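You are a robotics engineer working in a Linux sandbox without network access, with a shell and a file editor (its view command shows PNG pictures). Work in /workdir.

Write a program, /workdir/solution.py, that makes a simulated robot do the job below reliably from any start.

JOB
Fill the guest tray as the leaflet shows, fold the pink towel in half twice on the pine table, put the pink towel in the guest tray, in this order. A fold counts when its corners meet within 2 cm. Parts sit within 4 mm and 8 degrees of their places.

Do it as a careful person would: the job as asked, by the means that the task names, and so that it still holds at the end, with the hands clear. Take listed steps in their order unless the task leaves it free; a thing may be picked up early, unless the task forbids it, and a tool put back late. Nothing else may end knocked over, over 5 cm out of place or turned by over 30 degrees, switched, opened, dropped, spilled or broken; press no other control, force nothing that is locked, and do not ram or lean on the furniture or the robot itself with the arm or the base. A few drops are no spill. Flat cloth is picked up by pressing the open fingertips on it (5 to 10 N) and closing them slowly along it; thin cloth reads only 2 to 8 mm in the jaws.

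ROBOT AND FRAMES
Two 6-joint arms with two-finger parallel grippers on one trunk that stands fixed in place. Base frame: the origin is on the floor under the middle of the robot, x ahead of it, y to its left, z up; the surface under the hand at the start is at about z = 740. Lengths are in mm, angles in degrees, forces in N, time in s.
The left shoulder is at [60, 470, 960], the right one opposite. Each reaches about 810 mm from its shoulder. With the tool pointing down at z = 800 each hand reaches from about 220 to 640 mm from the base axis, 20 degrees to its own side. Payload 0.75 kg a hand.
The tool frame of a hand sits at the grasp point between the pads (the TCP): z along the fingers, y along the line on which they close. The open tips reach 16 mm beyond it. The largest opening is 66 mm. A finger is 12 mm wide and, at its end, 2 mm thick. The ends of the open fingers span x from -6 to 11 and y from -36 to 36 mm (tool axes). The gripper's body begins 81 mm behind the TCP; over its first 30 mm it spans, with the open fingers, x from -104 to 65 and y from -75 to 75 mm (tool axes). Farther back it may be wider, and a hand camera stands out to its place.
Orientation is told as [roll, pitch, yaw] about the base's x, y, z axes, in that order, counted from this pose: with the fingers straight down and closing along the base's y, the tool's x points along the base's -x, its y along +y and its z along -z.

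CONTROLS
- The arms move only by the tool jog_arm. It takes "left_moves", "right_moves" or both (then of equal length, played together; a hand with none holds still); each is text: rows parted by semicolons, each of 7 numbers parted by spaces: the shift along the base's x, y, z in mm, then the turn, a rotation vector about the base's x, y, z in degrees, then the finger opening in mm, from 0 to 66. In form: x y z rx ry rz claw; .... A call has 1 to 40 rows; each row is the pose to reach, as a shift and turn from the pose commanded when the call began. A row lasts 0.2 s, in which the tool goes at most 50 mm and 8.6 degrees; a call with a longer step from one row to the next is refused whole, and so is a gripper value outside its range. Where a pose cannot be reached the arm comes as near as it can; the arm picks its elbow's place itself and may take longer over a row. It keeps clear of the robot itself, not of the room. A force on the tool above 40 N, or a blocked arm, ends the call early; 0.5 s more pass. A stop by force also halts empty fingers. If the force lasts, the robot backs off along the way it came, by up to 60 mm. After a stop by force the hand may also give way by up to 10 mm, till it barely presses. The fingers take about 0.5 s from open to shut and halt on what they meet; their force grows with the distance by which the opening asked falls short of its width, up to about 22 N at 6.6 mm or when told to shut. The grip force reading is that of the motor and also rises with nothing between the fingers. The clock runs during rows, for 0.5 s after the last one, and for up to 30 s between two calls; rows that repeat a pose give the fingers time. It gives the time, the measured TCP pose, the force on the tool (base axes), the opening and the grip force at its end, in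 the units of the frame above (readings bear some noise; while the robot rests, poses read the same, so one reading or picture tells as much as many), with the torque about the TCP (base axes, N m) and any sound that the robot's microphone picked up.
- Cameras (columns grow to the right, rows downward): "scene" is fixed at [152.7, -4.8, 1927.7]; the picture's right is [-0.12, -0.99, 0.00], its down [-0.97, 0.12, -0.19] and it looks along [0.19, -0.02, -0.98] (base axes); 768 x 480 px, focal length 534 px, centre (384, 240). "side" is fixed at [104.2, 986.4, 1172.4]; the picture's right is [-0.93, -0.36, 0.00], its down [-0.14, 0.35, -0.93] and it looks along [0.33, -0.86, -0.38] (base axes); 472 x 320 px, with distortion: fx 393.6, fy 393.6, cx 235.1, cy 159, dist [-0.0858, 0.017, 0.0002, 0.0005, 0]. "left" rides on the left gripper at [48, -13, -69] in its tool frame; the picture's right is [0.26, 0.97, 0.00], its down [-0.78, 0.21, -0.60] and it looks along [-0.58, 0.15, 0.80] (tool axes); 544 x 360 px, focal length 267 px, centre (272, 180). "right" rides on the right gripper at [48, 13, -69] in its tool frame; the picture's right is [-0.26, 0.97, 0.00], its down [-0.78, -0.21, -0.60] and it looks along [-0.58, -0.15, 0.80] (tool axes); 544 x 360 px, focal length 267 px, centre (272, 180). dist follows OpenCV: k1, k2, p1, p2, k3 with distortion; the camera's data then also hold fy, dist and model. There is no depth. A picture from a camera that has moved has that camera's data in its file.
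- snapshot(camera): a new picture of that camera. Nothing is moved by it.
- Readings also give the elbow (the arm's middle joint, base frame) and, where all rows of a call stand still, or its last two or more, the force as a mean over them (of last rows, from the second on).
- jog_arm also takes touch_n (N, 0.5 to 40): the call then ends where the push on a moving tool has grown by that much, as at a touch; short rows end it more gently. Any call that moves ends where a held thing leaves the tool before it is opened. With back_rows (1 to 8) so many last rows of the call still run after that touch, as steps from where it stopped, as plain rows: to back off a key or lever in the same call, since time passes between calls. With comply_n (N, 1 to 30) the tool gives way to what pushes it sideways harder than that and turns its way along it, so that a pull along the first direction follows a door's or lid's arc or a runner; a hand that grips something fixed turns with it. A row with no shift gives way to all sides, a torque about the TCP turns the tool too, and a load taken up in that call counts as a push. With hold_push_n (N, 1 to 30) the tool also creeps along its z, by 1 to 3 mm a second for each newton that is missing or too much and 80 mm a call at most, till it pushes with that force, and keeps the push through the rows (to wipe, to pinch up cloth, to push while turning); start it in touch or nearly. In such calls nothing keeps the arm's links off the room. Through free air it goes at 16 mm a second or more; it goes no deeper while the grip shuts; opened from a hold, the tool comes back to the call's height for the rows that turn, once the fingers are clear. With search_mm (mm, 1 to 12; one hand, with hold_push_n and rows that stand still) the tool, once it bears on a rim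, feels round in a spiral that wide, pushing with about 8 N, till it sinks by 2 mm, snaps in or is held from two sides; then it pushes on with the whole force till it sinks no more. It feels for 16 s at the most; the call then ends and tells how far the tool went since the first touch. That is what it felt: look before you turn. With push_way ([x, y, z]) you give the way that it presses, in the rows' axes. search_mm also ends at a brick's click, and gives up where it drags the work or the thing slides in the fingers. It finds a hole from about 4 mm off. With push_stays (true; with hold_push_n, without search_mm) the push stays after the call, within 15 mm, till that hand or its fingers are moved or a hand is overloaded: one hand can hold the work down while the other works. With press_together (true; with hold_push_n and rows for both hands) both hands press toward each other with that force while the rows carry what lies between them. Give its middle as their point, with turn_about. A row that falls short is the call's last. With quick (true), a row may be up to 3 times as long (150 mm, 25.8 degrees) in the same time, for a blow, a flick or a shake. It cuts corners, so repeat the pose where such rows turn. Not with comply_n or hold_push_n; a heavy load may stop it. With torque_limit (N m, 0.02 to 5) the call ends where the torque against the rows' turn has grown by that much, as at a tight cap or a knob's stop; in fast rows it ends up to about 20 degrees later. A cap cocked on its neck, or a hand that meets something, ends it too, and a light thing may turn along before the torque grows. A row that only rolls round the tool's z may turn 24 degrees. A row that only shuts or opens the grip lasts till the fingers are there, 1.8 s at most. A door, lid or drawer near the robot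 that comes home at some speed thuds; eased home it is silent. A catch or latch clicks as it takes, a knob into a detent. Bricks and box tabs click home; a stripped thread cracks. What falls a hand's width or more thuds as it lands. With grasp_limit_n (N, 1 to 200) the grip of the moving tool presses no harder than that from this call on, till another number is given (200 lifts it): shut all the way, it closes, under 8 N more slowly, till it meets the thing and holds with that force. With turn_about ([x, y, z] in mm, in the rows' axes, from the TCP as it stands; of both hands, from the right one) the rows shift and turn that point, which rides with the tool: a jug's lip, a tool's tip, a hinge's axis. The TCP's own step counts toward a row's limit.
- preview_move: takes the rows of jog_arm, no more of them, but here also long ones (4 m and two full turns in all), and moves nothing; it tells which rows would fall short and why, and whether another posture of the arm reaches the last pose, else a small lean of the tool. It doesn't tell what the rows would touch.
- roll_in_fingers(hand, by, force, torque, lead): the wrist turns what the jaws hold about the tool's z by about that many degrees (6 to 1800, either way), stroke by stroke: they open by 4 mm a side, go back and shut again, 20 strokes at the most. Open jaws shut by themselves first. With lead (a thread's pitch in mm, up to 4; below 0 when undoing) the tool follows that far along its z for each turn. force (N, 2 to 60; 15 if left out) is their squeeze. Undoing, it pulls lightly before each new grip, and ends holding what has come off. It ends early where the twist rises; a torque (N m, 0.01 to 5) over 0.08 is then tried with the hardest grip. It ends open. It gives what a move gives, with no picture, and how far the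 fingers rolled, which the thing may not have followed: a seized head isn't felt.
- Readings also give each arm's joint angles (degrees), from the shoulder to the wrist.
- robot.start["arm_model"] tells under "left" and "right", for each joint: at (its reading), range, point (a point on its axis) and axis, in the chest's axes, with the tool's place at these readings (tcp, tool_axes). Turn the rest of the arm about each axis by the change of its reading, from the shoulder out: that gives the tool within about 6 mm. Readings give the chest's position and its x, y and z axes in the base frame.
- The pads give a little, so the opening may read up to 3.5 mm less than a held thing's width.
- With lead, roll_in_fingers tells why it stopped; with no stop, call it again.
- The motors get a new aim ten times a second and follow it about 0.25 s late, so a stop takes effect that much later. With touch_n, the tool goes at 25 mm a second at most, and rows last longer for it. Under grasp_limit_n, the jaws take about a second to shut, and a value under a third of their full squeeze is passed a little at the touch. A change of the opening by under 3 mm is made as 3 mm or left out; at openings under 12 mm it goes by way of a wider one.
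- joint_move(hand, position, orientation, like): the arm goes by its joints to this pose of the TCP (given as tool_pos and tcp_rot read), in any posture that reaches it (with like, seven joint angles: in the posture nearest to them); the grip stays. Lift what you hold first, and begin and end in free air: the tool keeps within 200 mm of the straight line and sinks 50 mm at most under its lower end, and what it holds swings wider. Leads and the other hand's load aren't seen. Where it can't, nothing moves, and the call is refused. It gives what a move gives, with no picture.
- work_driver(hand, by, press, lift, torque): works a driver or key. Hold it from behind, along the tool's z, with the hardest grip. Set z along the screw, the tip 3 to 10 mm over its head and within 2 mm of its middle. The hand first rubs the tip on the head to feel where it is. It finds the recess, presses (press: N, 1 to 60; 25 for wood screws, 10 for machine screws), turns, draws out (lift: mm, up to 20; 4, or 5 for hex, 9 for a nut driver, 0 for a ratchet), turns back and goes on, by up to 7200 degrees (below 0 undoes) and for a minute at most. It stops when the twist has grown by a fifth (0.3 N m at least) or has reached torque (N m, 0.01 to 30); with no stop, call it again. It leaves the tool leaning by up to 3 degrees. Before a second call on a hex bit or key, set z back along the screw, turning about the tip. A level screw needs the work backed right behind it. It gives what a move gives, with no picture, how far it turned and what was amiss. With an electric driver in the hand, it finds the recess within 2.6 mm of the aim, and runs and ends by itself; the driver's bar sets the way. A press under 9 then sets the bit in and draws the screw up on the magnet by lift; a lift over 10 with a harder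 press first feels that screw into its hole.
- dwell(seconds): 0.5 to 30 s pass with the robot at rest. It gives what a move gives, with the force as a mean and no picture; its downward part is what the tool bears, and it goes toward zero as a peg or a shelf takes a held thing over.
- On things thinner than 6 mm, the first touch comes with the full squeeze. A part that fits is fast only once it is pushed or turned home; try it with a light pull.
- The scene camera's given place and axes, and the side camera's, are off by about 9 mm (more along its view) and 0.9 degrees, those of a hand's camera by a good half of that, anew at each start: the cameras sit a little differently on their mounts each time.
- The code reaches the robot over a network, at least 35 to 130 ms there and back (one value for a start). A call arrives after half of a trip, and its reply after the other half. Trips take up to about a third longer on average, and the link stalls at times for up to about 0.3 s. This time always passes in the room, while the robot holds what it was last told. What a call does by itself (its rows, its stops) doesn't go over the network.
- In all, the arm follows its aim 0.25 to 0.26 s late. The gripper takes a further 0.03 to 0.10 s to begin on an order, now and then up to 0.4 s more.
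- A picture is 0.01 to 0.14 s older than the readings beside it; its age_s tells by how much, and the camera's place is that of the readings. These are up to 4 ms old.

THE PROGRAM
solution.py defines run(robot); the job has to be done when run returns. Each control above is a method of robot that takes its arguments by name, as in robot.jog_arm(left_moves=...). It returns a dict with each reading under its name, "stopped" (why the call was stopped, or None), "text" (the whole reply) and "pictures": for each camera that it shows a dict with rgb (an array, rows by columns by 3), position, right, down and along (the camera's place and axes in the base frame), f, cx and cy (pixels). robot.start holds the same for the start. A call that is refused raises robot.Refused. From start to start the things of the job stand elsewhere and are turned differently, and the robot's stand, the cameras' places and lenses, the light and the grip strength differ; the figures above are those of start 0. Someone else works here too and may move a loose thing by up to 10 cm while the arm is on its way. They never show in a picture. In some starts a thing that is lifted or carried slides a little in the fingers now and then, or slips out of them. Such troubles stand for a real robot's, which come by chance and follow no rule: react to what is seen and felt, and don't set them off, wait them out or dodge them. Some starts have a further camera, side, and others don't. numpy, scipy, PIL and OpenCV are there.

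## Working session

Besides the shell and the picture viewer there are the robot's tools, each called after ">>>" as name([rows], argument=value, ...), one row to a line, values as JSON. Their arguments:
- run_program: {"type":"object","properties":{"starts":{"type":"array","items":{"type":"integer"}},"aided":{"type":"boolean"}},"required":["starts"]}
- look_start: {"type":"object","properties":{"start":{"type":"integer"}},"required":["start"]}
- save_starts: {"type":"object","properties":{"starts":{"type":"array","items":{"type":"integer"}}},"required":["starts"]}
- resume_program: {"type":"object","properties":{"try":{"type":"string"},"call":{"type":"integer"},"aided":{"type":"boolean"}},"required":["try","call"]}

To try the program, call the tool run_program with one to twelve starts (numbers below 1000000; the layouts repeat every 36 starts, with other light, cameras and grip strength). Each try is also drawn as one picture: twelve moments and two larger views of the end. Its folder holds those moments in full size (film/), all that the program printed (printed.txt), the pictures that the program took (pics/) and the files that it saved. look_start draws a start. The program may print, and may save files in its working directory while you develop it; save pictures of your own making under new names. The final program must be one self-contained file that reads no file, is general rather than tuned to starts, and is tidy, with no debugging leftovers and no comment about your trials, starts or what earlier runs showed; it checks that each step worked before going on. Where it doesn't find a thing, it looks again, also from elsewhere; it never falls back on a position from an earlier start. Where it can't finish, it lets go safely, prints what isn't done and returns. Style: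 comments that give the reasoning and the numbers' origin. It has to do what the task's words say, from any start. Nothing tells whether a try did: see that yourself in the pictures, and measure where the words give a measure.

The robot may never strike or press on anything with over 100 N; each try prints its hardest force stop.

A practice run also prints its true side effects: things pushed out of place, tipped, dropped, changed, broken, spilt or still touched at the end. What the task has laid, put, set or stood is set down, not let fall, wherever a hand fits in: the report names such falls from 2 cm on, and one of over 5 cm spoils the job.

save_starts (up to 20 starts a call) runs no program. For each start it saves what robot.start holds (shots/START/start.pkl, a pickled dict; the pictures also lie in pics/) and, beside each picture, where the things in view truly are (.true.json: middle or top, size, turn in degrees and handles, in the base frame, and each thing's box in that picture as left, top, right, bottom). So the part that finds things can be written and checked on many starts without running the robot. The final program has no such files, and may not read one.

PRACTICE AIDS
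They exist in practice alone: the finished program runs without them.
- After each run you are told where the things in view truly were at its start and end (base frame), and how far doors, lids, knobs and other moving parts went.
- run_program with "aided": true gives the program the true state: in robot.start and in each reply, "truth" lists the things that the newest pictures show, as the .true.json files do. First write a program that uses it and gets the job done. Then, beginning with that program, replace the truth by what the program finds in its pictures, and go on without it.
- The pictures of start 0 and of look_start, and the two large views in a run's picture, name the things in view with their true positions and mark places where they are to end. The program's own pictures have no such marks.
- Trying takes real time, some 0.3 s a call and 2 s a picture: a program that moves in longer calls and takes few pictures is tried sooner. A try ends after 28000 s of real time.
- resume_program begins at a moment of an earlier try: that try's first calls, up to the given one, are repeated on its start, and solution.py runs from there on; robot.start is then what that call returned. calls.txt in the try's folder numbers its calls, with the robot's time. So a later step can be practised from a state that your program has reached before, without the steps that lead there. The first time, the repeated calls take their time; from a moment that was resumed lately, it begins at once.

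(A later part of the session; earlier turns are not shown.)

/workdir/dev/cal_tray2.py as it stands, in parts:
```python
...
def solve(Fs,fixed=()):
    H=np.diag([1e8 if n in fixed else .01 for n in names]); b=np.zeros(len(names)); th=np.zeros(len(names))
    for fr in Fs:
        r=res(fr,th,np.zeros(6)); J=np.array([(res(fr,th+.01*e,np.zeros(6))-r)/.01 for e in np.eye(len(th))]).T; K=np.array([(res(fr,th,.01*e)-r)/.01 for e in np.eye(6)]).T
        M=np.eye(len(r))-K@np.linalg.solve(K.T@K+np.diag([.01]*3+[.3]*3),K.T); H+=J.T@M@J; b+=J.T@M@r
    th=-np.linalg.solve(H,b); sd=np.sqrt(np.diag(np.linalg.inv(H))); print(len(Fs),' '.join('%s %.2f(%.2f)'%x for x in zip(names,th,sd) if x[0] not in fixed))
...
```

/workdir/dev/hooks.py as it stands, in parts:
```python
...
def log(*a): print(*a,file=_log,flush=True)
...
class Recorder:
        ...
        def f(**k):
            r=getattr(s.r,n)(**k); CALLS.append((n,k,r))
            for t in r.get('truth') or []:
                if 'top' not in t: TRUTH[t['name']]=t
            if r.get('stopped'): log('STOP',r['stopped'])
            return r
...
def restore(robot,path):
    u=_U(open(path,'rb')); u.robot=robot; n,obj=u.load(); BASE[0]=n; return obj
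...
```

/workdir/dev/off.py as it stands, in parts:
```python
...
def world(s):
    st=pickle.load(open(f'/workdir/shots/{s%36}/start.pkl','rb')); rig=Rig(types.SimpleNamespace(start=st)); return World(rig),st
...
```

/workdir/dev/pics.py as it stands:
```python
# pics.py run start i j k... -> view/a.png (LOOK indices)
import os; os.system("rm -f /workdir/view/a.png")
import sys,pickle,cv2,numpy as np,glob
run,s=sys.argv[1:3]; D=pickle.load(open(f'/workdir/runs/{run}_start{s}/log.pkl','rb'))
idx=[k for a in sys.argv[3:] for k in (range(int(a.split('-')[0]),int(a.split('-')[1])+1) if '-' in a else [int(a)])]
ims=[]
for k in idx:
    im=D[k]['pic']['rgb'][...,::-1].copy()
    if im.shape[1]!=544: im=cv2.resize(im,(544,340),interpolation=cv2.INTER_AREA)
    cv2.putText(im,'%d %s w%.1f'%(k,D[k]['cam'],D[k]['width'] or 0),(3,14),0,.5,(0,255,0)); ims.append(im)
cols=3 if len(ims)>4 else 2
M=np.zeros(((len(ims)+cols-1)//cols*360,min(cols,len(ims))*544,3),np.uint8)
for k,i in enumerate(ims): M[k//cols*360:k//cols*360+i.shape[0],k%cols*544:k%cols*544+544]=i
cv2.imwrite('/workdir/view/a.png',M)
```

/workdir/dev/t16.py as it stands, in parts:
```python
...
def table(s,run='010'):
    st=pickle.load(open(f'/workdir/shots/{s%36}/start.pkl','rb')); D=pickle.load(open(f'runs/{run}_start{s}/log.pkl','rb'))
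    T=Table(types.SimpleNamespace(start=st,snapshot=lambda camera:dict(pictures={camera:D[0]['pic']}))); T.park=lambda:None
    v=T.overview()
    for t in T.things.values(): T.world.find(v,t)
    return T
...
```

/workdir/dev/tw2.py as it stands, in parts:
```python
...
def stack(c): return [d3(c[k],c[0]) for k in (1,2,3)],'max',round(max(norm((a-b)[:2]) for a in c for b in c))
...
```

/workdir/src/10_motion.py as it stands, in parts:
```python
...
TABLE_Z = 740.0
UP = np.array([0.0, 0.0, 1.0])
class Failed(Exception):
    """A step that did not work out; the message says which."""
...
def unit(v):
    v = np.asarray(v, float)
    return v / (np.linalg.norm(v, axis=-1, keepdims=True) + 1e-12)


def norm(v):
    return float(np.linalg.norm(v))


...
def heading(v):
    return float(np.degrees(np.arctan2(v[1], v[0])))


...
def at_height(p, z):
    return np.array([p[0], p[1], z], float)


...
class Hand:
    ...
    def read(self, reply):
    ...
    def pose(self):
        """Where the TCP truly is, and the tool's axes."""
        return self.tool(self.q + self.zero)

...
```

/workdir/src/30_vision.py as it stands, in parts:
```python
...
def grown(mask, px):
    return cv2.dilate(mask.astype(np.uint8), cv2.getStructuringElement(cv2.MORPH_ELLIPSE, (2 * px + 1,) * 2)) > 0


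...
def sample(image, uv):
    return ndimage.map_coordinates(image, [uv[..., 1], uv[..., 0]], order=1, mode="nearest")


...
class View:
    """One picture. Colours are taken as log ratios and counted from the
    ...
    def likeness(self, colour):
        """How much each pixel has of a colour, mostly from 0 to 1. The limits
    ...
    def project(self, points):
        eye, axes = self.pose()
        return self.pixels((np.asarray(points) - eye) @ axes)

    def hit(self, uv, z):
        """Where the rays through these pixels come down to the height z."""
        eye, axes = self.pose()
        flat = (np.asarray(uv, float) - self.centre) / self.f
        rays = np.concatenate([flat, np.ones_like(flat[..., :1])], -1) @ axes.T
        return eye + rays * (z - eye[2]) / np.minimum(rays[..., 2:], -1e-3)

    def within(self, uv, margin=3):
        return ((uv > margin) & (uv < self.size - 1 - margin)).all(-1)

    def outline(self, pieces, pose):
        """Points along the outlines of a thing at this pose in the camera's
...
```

View /workdir/view/a.png

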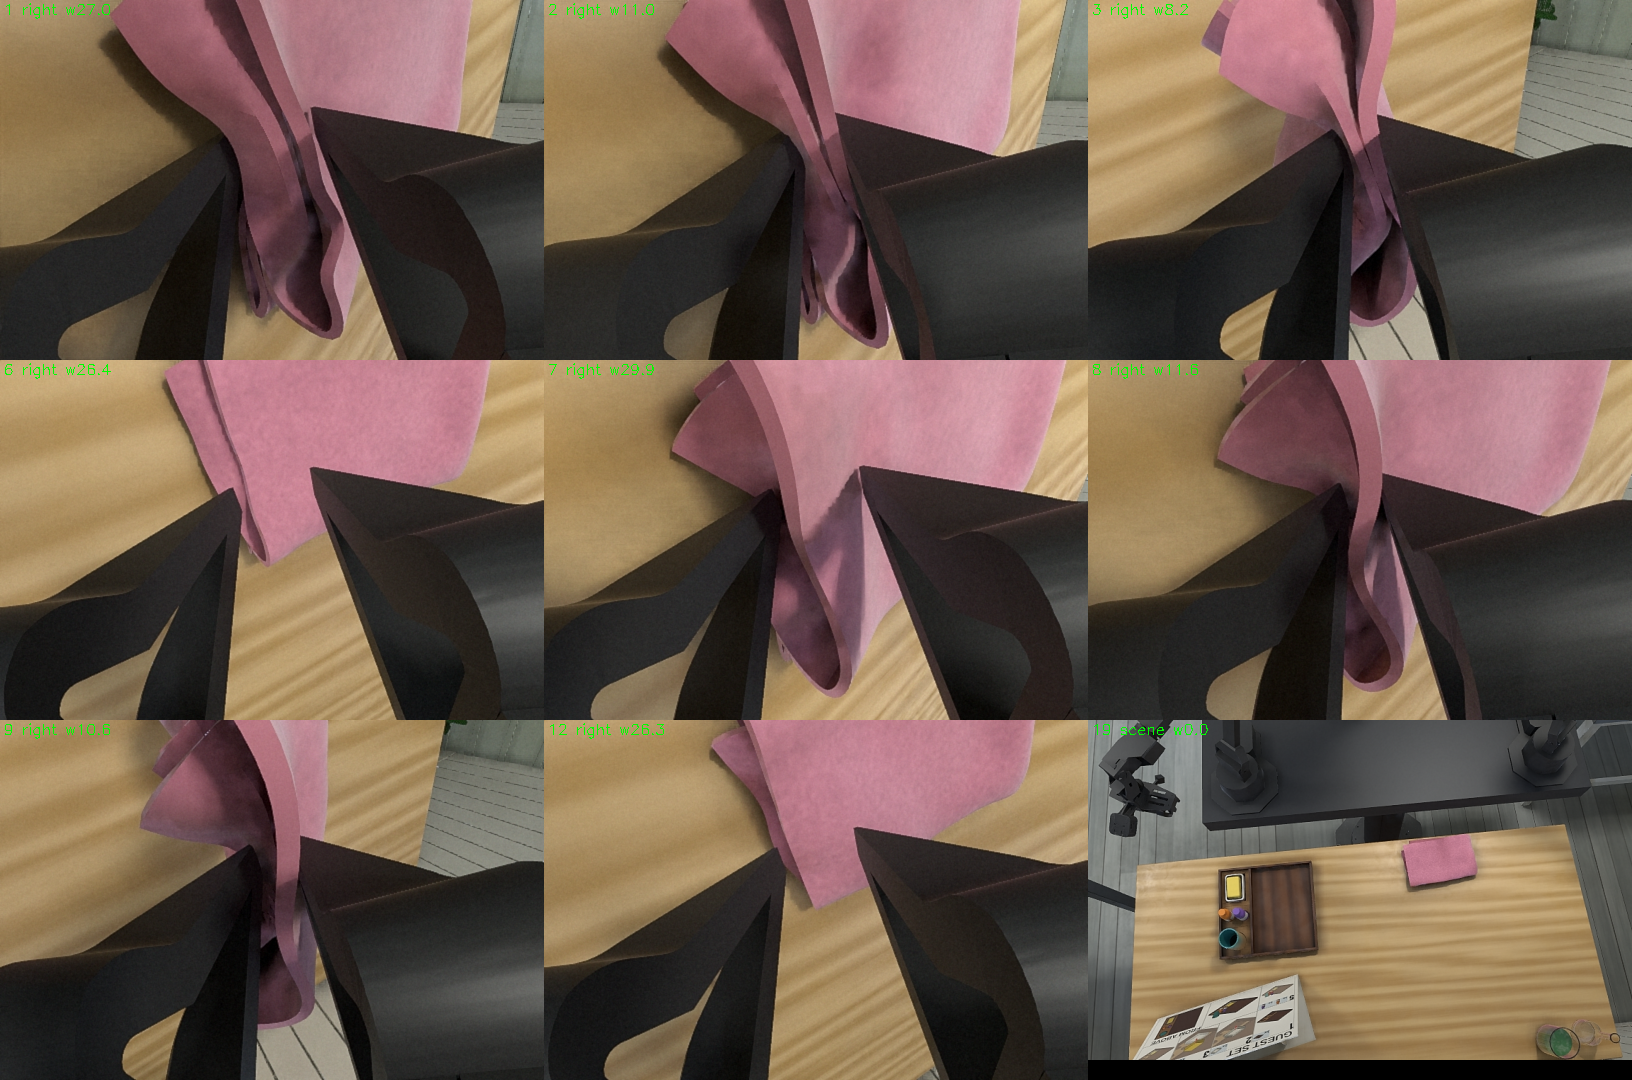

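```bash
cd /workdir
python3 dev/pics.py 027 3 1 2 3 4 5 6 7 9 11
```

```text
(no output)
```

View /workdir/view/a.png

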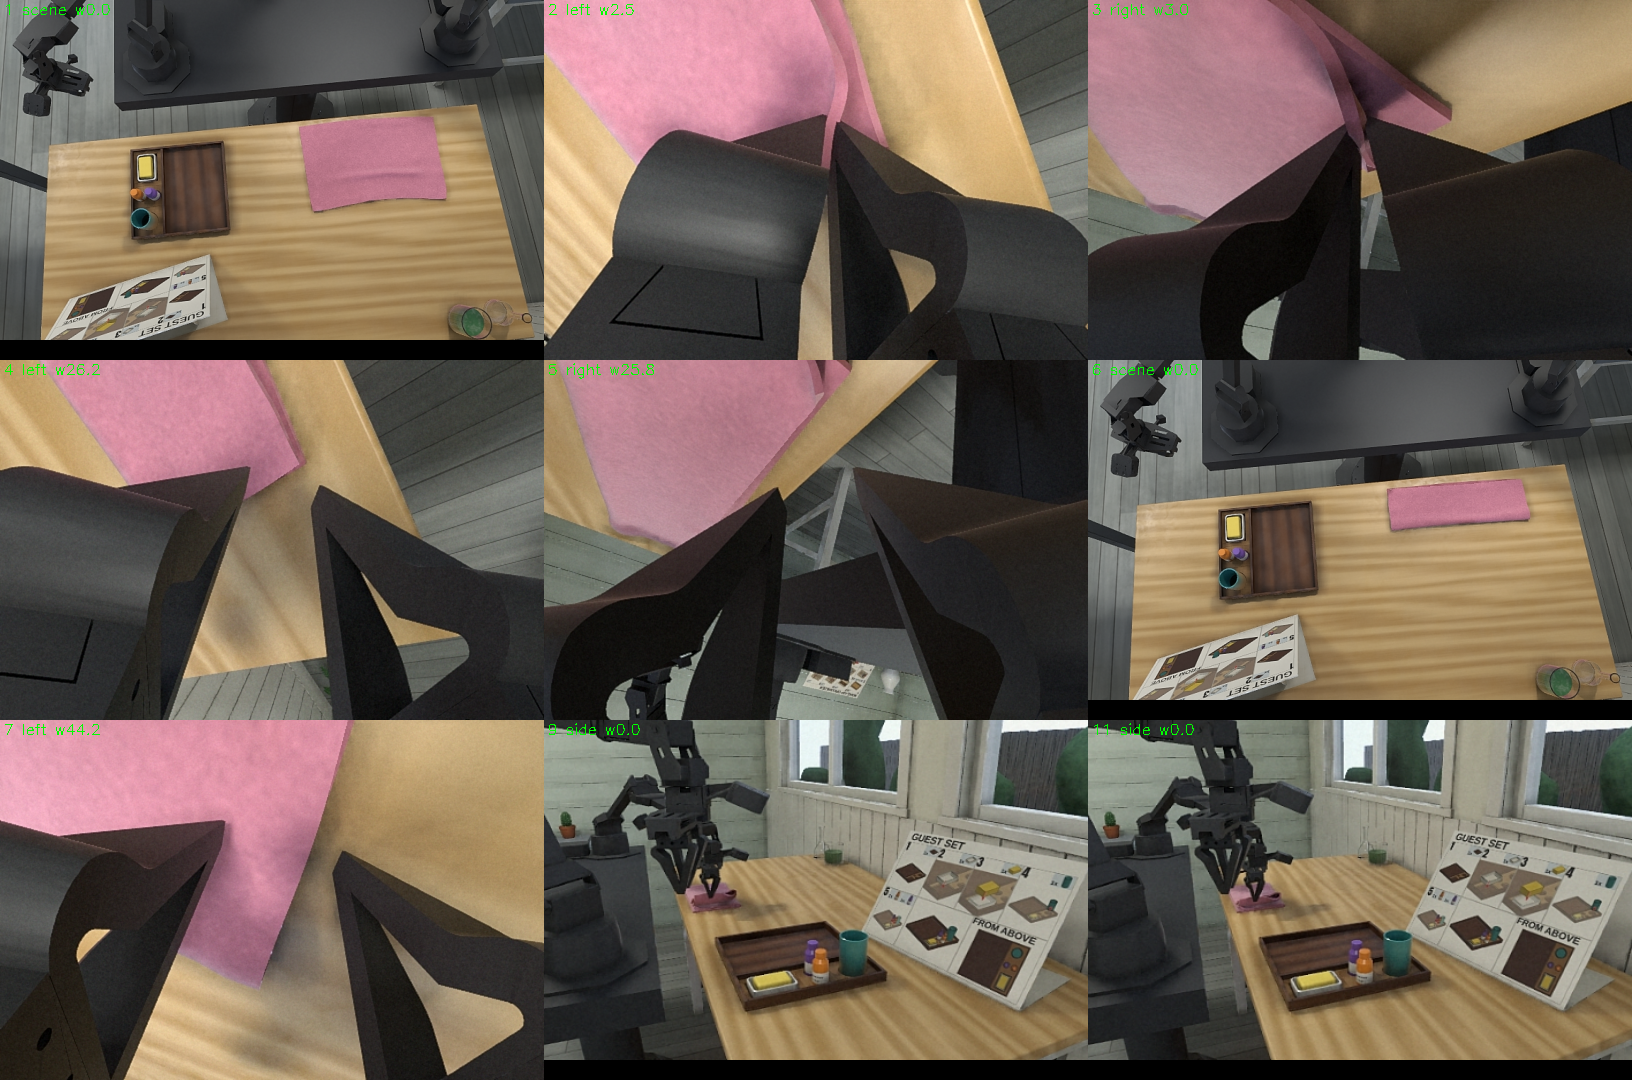

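```bash
cd /workdir; cat > src/60_cloth.py <<'E'


# --------------------------------------------------------------------------
# The towel in pictures
# --------------------------------------------------------------------------

LENGTH, WIDTH, LAYER = 432.0, 272.0, 6.0     # of the towel, measured lying flat
DIAGONAL = np.hypot(LENGTH, WIDTH)
AHEAD, LEFT = np.eye(3)[:2]


def level(v):
    return unit(np.asarray(v) * [1, 1, 0])


class Corner:
    """A corner of cloth that lies so thick, and the ways that its two edges run."""

    def __init__(self, place, edges, thickness):
        self.place, self.edges, self.thickness = place, np.array(edges), thickness

    @property
    def inward(self):
        return unit(self.edges.sum(0))

    def edge_offsets(self, view, points, outward, reach):
        """How far outside each point the pink ends, and whether that is clear to see."""
        line = np.arange(-reach - 6, reach + 6.1, 0.5)
        # An edge shows its foot to an eye outside it, and else its top.
        height = 1 if (view.pose()[0] - self.place) @ outward > 0 else self.thickness
        uv = view.project(points[:, None] + line[:, None] * outward + height * UP)
        pink = sample(view.likeness("pink"), uv)
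        bare = (1 - pink) * (sample(np.float32(grown(view.likeness("robot"), 1)), uv) < 0.5)
        pink, bare = (ndimage.uniform_filter1d(v * view.within(uv, 0), 10) for v in (pink, bare))
        fall = pink[:, :-10] * bare[:, 10:]
        weight = np.maximum(fall - 0.7 * fall.max(1, keepdims=True), 1e-9)
        return weight @ line[5:-5] / weight.sum(1), fall.max(1) > 0.4

    def fit(self, view, reach, lengths=(90, 90)):
        """Fit a line to so much of each edge, and move to where they cross. A curled
        tip is thus taken as if it lay flat. Returns how many edges were found."""
        lines, count = [], 0
        for edge, other, length in zip(self.edges, self.edges[::-1], lengths):
            outward = unit(edge * (edge @ other) - other)
            along = np.arange(10, length + 1, 2.0)
            offsets, found = self.edge_offsets(view, self.place + along[:, None] * edge, outward, reach)
            terms, line = np.stack([np.ones(len(along)), along], 1), np.zeros(2)
            if found.sum() >= 8:
                line[0] = np.median(offsets[found])
                for noise in (6, 4, 2, 1.5, 1.5):
                    weights = found / (1 + ((offsets - terms @ line) / noise) ** 2)
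                    # A short piece tells little of the slope, so that is drawn toward the old one.
                    line = np.linalg.solve(terms.T @ (weights[:, None] * terms) + np.diag([0, 400]), terms.T @ (weights * offsets))
                good = (found & (np.abs(offsets - terms @ line) < 2.5)).sum() >= max(8, 0.6 * found.sum())
                line, count = line * good, count + good
            lines.append((self.place + line[0] * outward, unit(edge + line[1] * outward)))
        (a, u), (b, v) = lines
        self.place, self.edges = a + u * np.cross(b - a, v)[2] / np.cross(u, v)[2], np.array([u, v])
        return count


class Shape:
    """The towel's outline in a picture of the scene camera, as points on the table."""

    def __init__(self, view):
        self.view = view
        pink = np.uint8(cv2.resize(view.likeness("pink"), None, fx=3, fy=3) > 0.5)
        pink = cv2.morphologyEx(pink, cv2.MORPH_OPEN, np.ones((7, 7)))
        outlines = [view.hit((contour[:, 0] - 1) / 3, TABLE_Z + LAYER / 2) * [1, 1, 0] + TABLE_Z * UP
                    for contour in cv2.findContours(pink, cv2.RETR_EXTERNAL, cv2.CHAIN_APPROX_NONE)[0]]
        areas = [cv2.contourArea(np.float32(points[:, :2])) * (150 < points[:, 0].mean() < 950) for points in outlines]
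        if max(areas, default=0) < 4000:
            raise Failed("the towel is not to be seen")
        self.outline, self.area = outlines[np.argmax(areas)], max(areas)

    def tip(self, way):
        """The outline's farthest point in a direction, and the way into the cloth from there."""
        reach = self.outline @ way
        k = reach.argmax()
        points = np.roll(self.outline, -k, axis=0)
        beyond = np.nonzero(np.linalg.norm(points - points[0], axis=1) > 45)[0]
        chord = level(points[beyond[0]] - points[beyond[-1]])
        inward = np.cross(UP, chord)
        inward *= -np.sign(inward @ way)
        near = np.vstack([points[:beyond[0]], points[beyond[-1]:]])
        depth = near @ inward
        return near[depth < depth.min() + 3].mean(0), inward

    def corners(self, thickness):
        """The corners of the rectangle round it, each fitted to its own edges: near right,
        far right, far left and near left. One that the cloth does not fill is None."""
        box = cv2.boxPoints(cv2.minAreaRect(np.float32(self.outline[:, :2])))
        box = np.array([at_height(p, TABLE_Z) for p in sorted(box, key=lambda p: heading(p - box.mean(0)))])
        corners = []
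        for k in range(4):
            corner = Corner(box[k], [unit(box[j] - box[k]) for j in (k - 1, (k + 1) % 4)], thickness)
            corner.fit(self.view, 30)
            fitted = corner.fit(self.view, 12) == 2 and abs(corner.edges[0] @ corner.edges[1]) < 0.4
            # Blur and curl round a corner off by up to 10 mm; a dog-ear takes more.
            gap = np.linalg.norm(self.outline - corner.place, axis=1).min()
            corner.gap = gap
            corners.append(corner if fitted and gap < 13 else None)
        return corners
E
cat > dev/offt.py <<'E'
import os,sys,pickle,types
os.environ['LOGFILE']='/dev/stdout'
import glob
src=''.join(open(f).read() for f in sorted(glob.glob('/workdir/src/*.py')))+open('/workdir/dev/hooks.py').read()
exec(compile(src,'built','exec'),globals())
def load(run,ck):
    return restore(None,f'/workdir/runs/{run}/ck_{ck}.pkl')
def recs(run): return pickle.load(open(f'/workdir/runs/{run}/log.pkl','rb'))
def tc(r):
    t=[t for t in r['truth'] or [] if t['name']=='pink towel']
    return np.array(t[0]['own_corners']) if t else None
def mkview(T,r):
    cam=T.world.cameras[r['cam']]
    if cam.holder: cam.holder.q=r['q']; cam.holder.width=r['width']
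    return View(r['pic'],cam)
E
cat > dev/t24.py <<'E'
exec(open('/workdir/dev/offt.py').read())
for run,ck,first in [('020_start3','flat',0),('020_start2','flat',0),('026_start3','fold1',0),('027_start3','fold1',0)]+[(os.path.basename(os.path.dirname(f)),'flat',0) for f in glob.glob('/workdir/runs/020*/ck_flat.pkl') if not f.split('/')[-2] in('020_start3','020_start2')]:
    T=load(run,ck); D=recs(run)
    for i,r in enumerate(D):
        if r['cam']!='scene' or (run[:3]=='020' and i<len(D)-1): continue
        v=mkview(T,r); S=Shape(v); c=tc(r); cs=S.corners(6)
        print(run,i,'area %.2f'%(S.area/LENGTH/WIDTH),[k and (np.int32((k.place-c[np.linalg.norm((c-k.place)[:,:2],axis=1).argmin()]).round()).tolist(),round(k.gap)) for k in cs])
E
python3 dev/t24.py
```

```text
020_start3 102 area 1.02 [([3, 1, -3], 2), ([6, -1, -3], 4), ([5, 3, -3], 1), ([-3, 5, -10], 4)]
020_start2 109 area 1.01 [([-3, -8, -12], 8), ([3, -1, -3], 3), ([4, 3, -3], 2), ([1, 6, -6], 4)]
026_start3 0 area 1.02 [([3, 1, -3], 2), ([6, 0, -3], 4), ([5, 3, -3], 2), ([-3, 5, -10], 4)]
026_start3 2 area 0.91 [([3, 0, -3], 2), None, None, ([1, 7, -9], 2)]
026_start3 3 area 1.03 [([2, 1, -3], 2), ([7, -2, -3], 4), ([5, 7, -8], 2), ([0, 7, -9], 2)]
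026_start3 4 area 0.53 [([3, 1, -3], 4), ([137, -8, -17], 3), ([139, 12, -3], 5), ([1, 9, -3], 2)]
026_start3 18 area 0.25 [([-7, 2, -3], 9), ([42, 2, -50], 3), None, ([-84, 157, -12], 1)]
026_start3 22 area 0.08 [None, ([3, 31, -292], 9), None, None]
026_start3 24 area 0.16 [None, None, None, None]
026_start3 29 area 0.24 [None, None, None, ([4, 27, -12], 6)]
027_start3 0 area 1.02 [([3, 1, -3], 2), ([6, 0, -3], 4), ([5, 3, -3], 2), ([-3, 5, -10], 4)]
027_start3 1 area 1.01 [([2, 1, -3], 2), ([7, -2, -3], 5), ([7, 10, -10], 6), ([1, 7, -9], 2)]
027_start3 6 area 0.53 [([3, 1, -3], 3), ([136, -8, -19], 2), ([138, 13, -10], 5), ([1, 7, -4], 2)]
027_start3 15 area 0.28 [([-8, -1, -15], 8), ([137, 14, -15], 1), ([138, 208, -23], 3), ([-10, 212, -23], 2)]
027_start3 23 area 0.10 [None, ([71, -132, -279], 8), ([1, 15, -256], 5), ([-70, 3, -256], 10)]
027_start3 28 area 0.27 [([18, -128, -13], 0), ([50, -165, -9], 3), ([65, -23, -9], 3), ([-1, 6, -13], 7)]
020_start23 105 area 0.53 [None, ([0, 6, -3], 0), None, None]
020_start21 106 area 0.57 [None, ([4, -4, -3], 3), ([8, -1, -3], 2), None]
020_start7 119 area 0.38 [None, ([-3, -1, -4], 6), ([172, -1, -3], 7), None]
020_start0 101 area 0.32 [None, ([9, -16, -16], 11), ([50, 4, -3], 11), None]
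```

```bash
cd /workdir; for s in 7 0 23 21 17; do echo "== $s"; sed -n '/CHECKPOINT filled/,$p' runs/020_start$s/log.txt | grep -E 'variant|widths|FILM|apex|sides|FAILED|STOP' | sed -E 's/\(\[\[.*\]\], ([0-9.]+)\)/open \1/' | cut -c1-110 | grep -vE '^ down' | awk '{$1=$1};1' | tr '\n' '|' | sed 's/FILM //g; s/\. / /g'; echo; done
```

```text
== 7
near 196.0 tray -89.191890924885 variant 0|widths [7.6] [3.8]|102 t484 open 0.13 L [ 337 0 1279.] 3.4 R [ 229 -631 1024.] 35.3|104 t493 open 0.43 L [338 469 766.] 4.2 R [ 229 -631 1024.] 35.3|105 t498 open 0.43 L [ 228 630 1022.] 39.9 R [ 229 -631 1025.] 35.3|widths [2.7] [2.7]|107 t514 open 0.13 L [ 229 631 1026.] 39.9 R [ 337 72 1280.] 2.3|109 t522 open 0.41 L [ 229 631 1026.] 39.9 R [ 337 -120 796.] 2.3|widths [4.9] [2.7]|111 t537 open 0.24 L [ 377 446 1139.] 3.0 R [ 373 -15 1137.] 2.3|113 t543 open 0.65 L [243 451 770.] 3.0 R [245 -16 773.] 2.3|apex 0 [np.float64(184.9856884074437), -1, np.float64(57.6224136693633), -1]|114 t546 open 0.7 L [242 453 770.] 2.7 R [248 -14 847.] 40.3|widths [0.0] [0.0]|116 t560 open 0.42 L [ 384 414 1080.] 2.7 R [ 387 17 1094.] 0.0|118 t566 open 0.36 L [243 419 766.] 2.7 R [249 14 769.] 0.0|119 t573 open 0.37 L [ 240 627 1023.] 39.5 R [ 246 -629 1023.] 39.9|sides [305, 256, 20, 97]|
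== 0
near 200.0 tray -190.34931031746987 variant 1|widths [7.2] [6.1]|84 t438 open 0.12 L [ 341 -42 1283.] 5.1 R [ 230 -629 1022.] 35.7|86 t447 open 0.5 L [341 428 766.] 3.2 R [ 230 -629 1023.] 35.7|87 t453 open 0.5 L [ 229 631 1020.] 40.3 R [ 230 -629 1023.] 35.7|widths [5.1] [5.1]|89 t469 open 0.16 L [ 230 632 1022.] 40.3 R [ 342 72 1280.] 3.2|91 t477 open 0.37 L [ 230 632 1022.] 40.3 R [ 340 -220 798.] 3.0|widths [0.0] [0.0]|93 t492 open 0.23 L [ 381 328 1137.] 0.0 R [ 379 -100 1137.] 3.0|95 t498 open 0.38 L [246 349 769.] 0.0 R [ 255 -121 773.] 3.0|apex 0 [np.float64(196.49237392288313), -1, np.float64(43.96589443776341), -1]|96 t501 open 0.39 L [245 350 768.] 0.0 R [ 255 -118 843.] 40.1|widths [2.7] [2.5]|98 t514 open 0.13 L [ 385 312 1081.] 0.0 R [ 388 -86 1085.] 2.5|100 t520 open 0.3 L [247 314 765.] 0.0 R [255 -84 772.] 2.5|101 t527 open 0.31 L [ 238 632 1023.] 40.1 R [ 245 -629 1026.] 40.5|sides [273, 251, 64, 167]|
== 23
near 200.0 tray -138.22772943970404 variant 3|widths [4.8] [3.9]|86 t460 open 0.13 L [ 340 -40 1285.] 3.7 R [ 229 -634 1025.] 35.4|88 t469 open 0.3 L [339 430 765.] 3.7 R [ 229 -633 1025.] 35.4|89 t475 open 0.3 L [ 229 628 1025.] 39.8 R [ 229 -633 1026.] 35.4|widths [2.7] [2.7]|91 t491 open 0.12 L [ 228 629 1028.] 39.8 R [ 341 71 1279.] 2.4|93 t499 open 0.45 L [ 228 629 1028.] 39.8 R [ 343 -171 796.] 2.4|widths [3.7] [3.7]|95 t514 open 0.31 L [ 384 402 1138.] 3.6 R [ 378 -65 1138.] 2.4|97 t517 open 0.43 L [ 376 381 1139.] 3.6 R [ 380 -44 1137.] 2.4|99 t523 open 0.61 L [249 402 767.] 3.6 R [257 -69 778.] 2.4|apex 0 [np.float64(228.53579783569973), -1, np.float64(175.50265251502384), -1]|100 t526 open 0.61 L [248 402 767.] 3.6 R [263 -68 848.] 40.5|widths [0.0] [0.0]|102 t540 open 0.4 L [ 386 366 1079.] 3.6 R [ 396 -30 1090.] 0.0|104 t546 open 0.51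 L [248 366 765.] 3.6 R [258 -36 775.] 0.0|105 t552 open 0.52 L [ 236 629 1023.] 39.6 R [ 249 -632 1031.] 40.0|sides [357, 276, 242, 225]|
== 21
near 204.0 tray -192.61325628773716 variant 5|widths [7.7] [6.6]|87 t454 open 0.11 L [ 345 -39 1277.] 6.2 R [ 230 -629 1025.] 56.3|89 t464 open 0.43 L [347 429 766.] 5.1 R [ 230 -629 1026.] 56.3|90 t470 open 0.43 L [ 230 629 1022.] 40.3 R [ 230 -629 1026.] 56.3|widths [2.4] [2.2]|92 t485 open 0.13 L [ 229 631 1025.] 40.3 R [ 346 71 1277.] 2.2|94 t494 open 0.41 L [ 229 631 1026.] 40.3 R [ 349 -224 797.] 2.2|widths [2.2] [1.8]|96 t509 open 0.39 L [ 385 328 1139.] 1.5 R [ 385 -103 1137.] 2.2|98 t512 open 0.51 L [ 385 310 1135.] 1.5 R [ 384 -80 1143.] 2.2|100 t518 open 0.61 L [251 345 769.] 1.5 R [ 259 -122 773.] 2.2|apex 0 [np.float64(238.62278600292885), -1, np.float64(216.09484937995558), -1]|101 t521 open 0.61 L [250 346 768.] 1.5 R [ 264 -124 842.] 40.3|widths [0.0] [0.0]|103 t533 open 0.38 L [ 389 311 1081.] 1.5 R [ 396 -85 1090.] 0.0|105 t539 open 0.55 L [253 310 770.] 1.5 R [259 -85 772.] 0.0|106 t547 open 0.56 L [ 240 631 1023.] 40.5 R [ 247 -627 1027.] 40.0|sides [364, 274, 350, 272]|
== 17
near 260.0 tray -240.47516822635703 variant 7|widths [7.3] [4.0]|88 t441 open 0.13 L [ 401 -43 1276.] 4.0 R [ 229 -630 1023.] 35.4|90 t451 open 0.31 L [401 428 767.] 4.0 R [ 229 -630 1024.] 35.4|91 t456 open 0.32 L [ 230 630 1022.] 39.8 R [ 228 -630 1024.] 35.4|FAILED no reach|
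```

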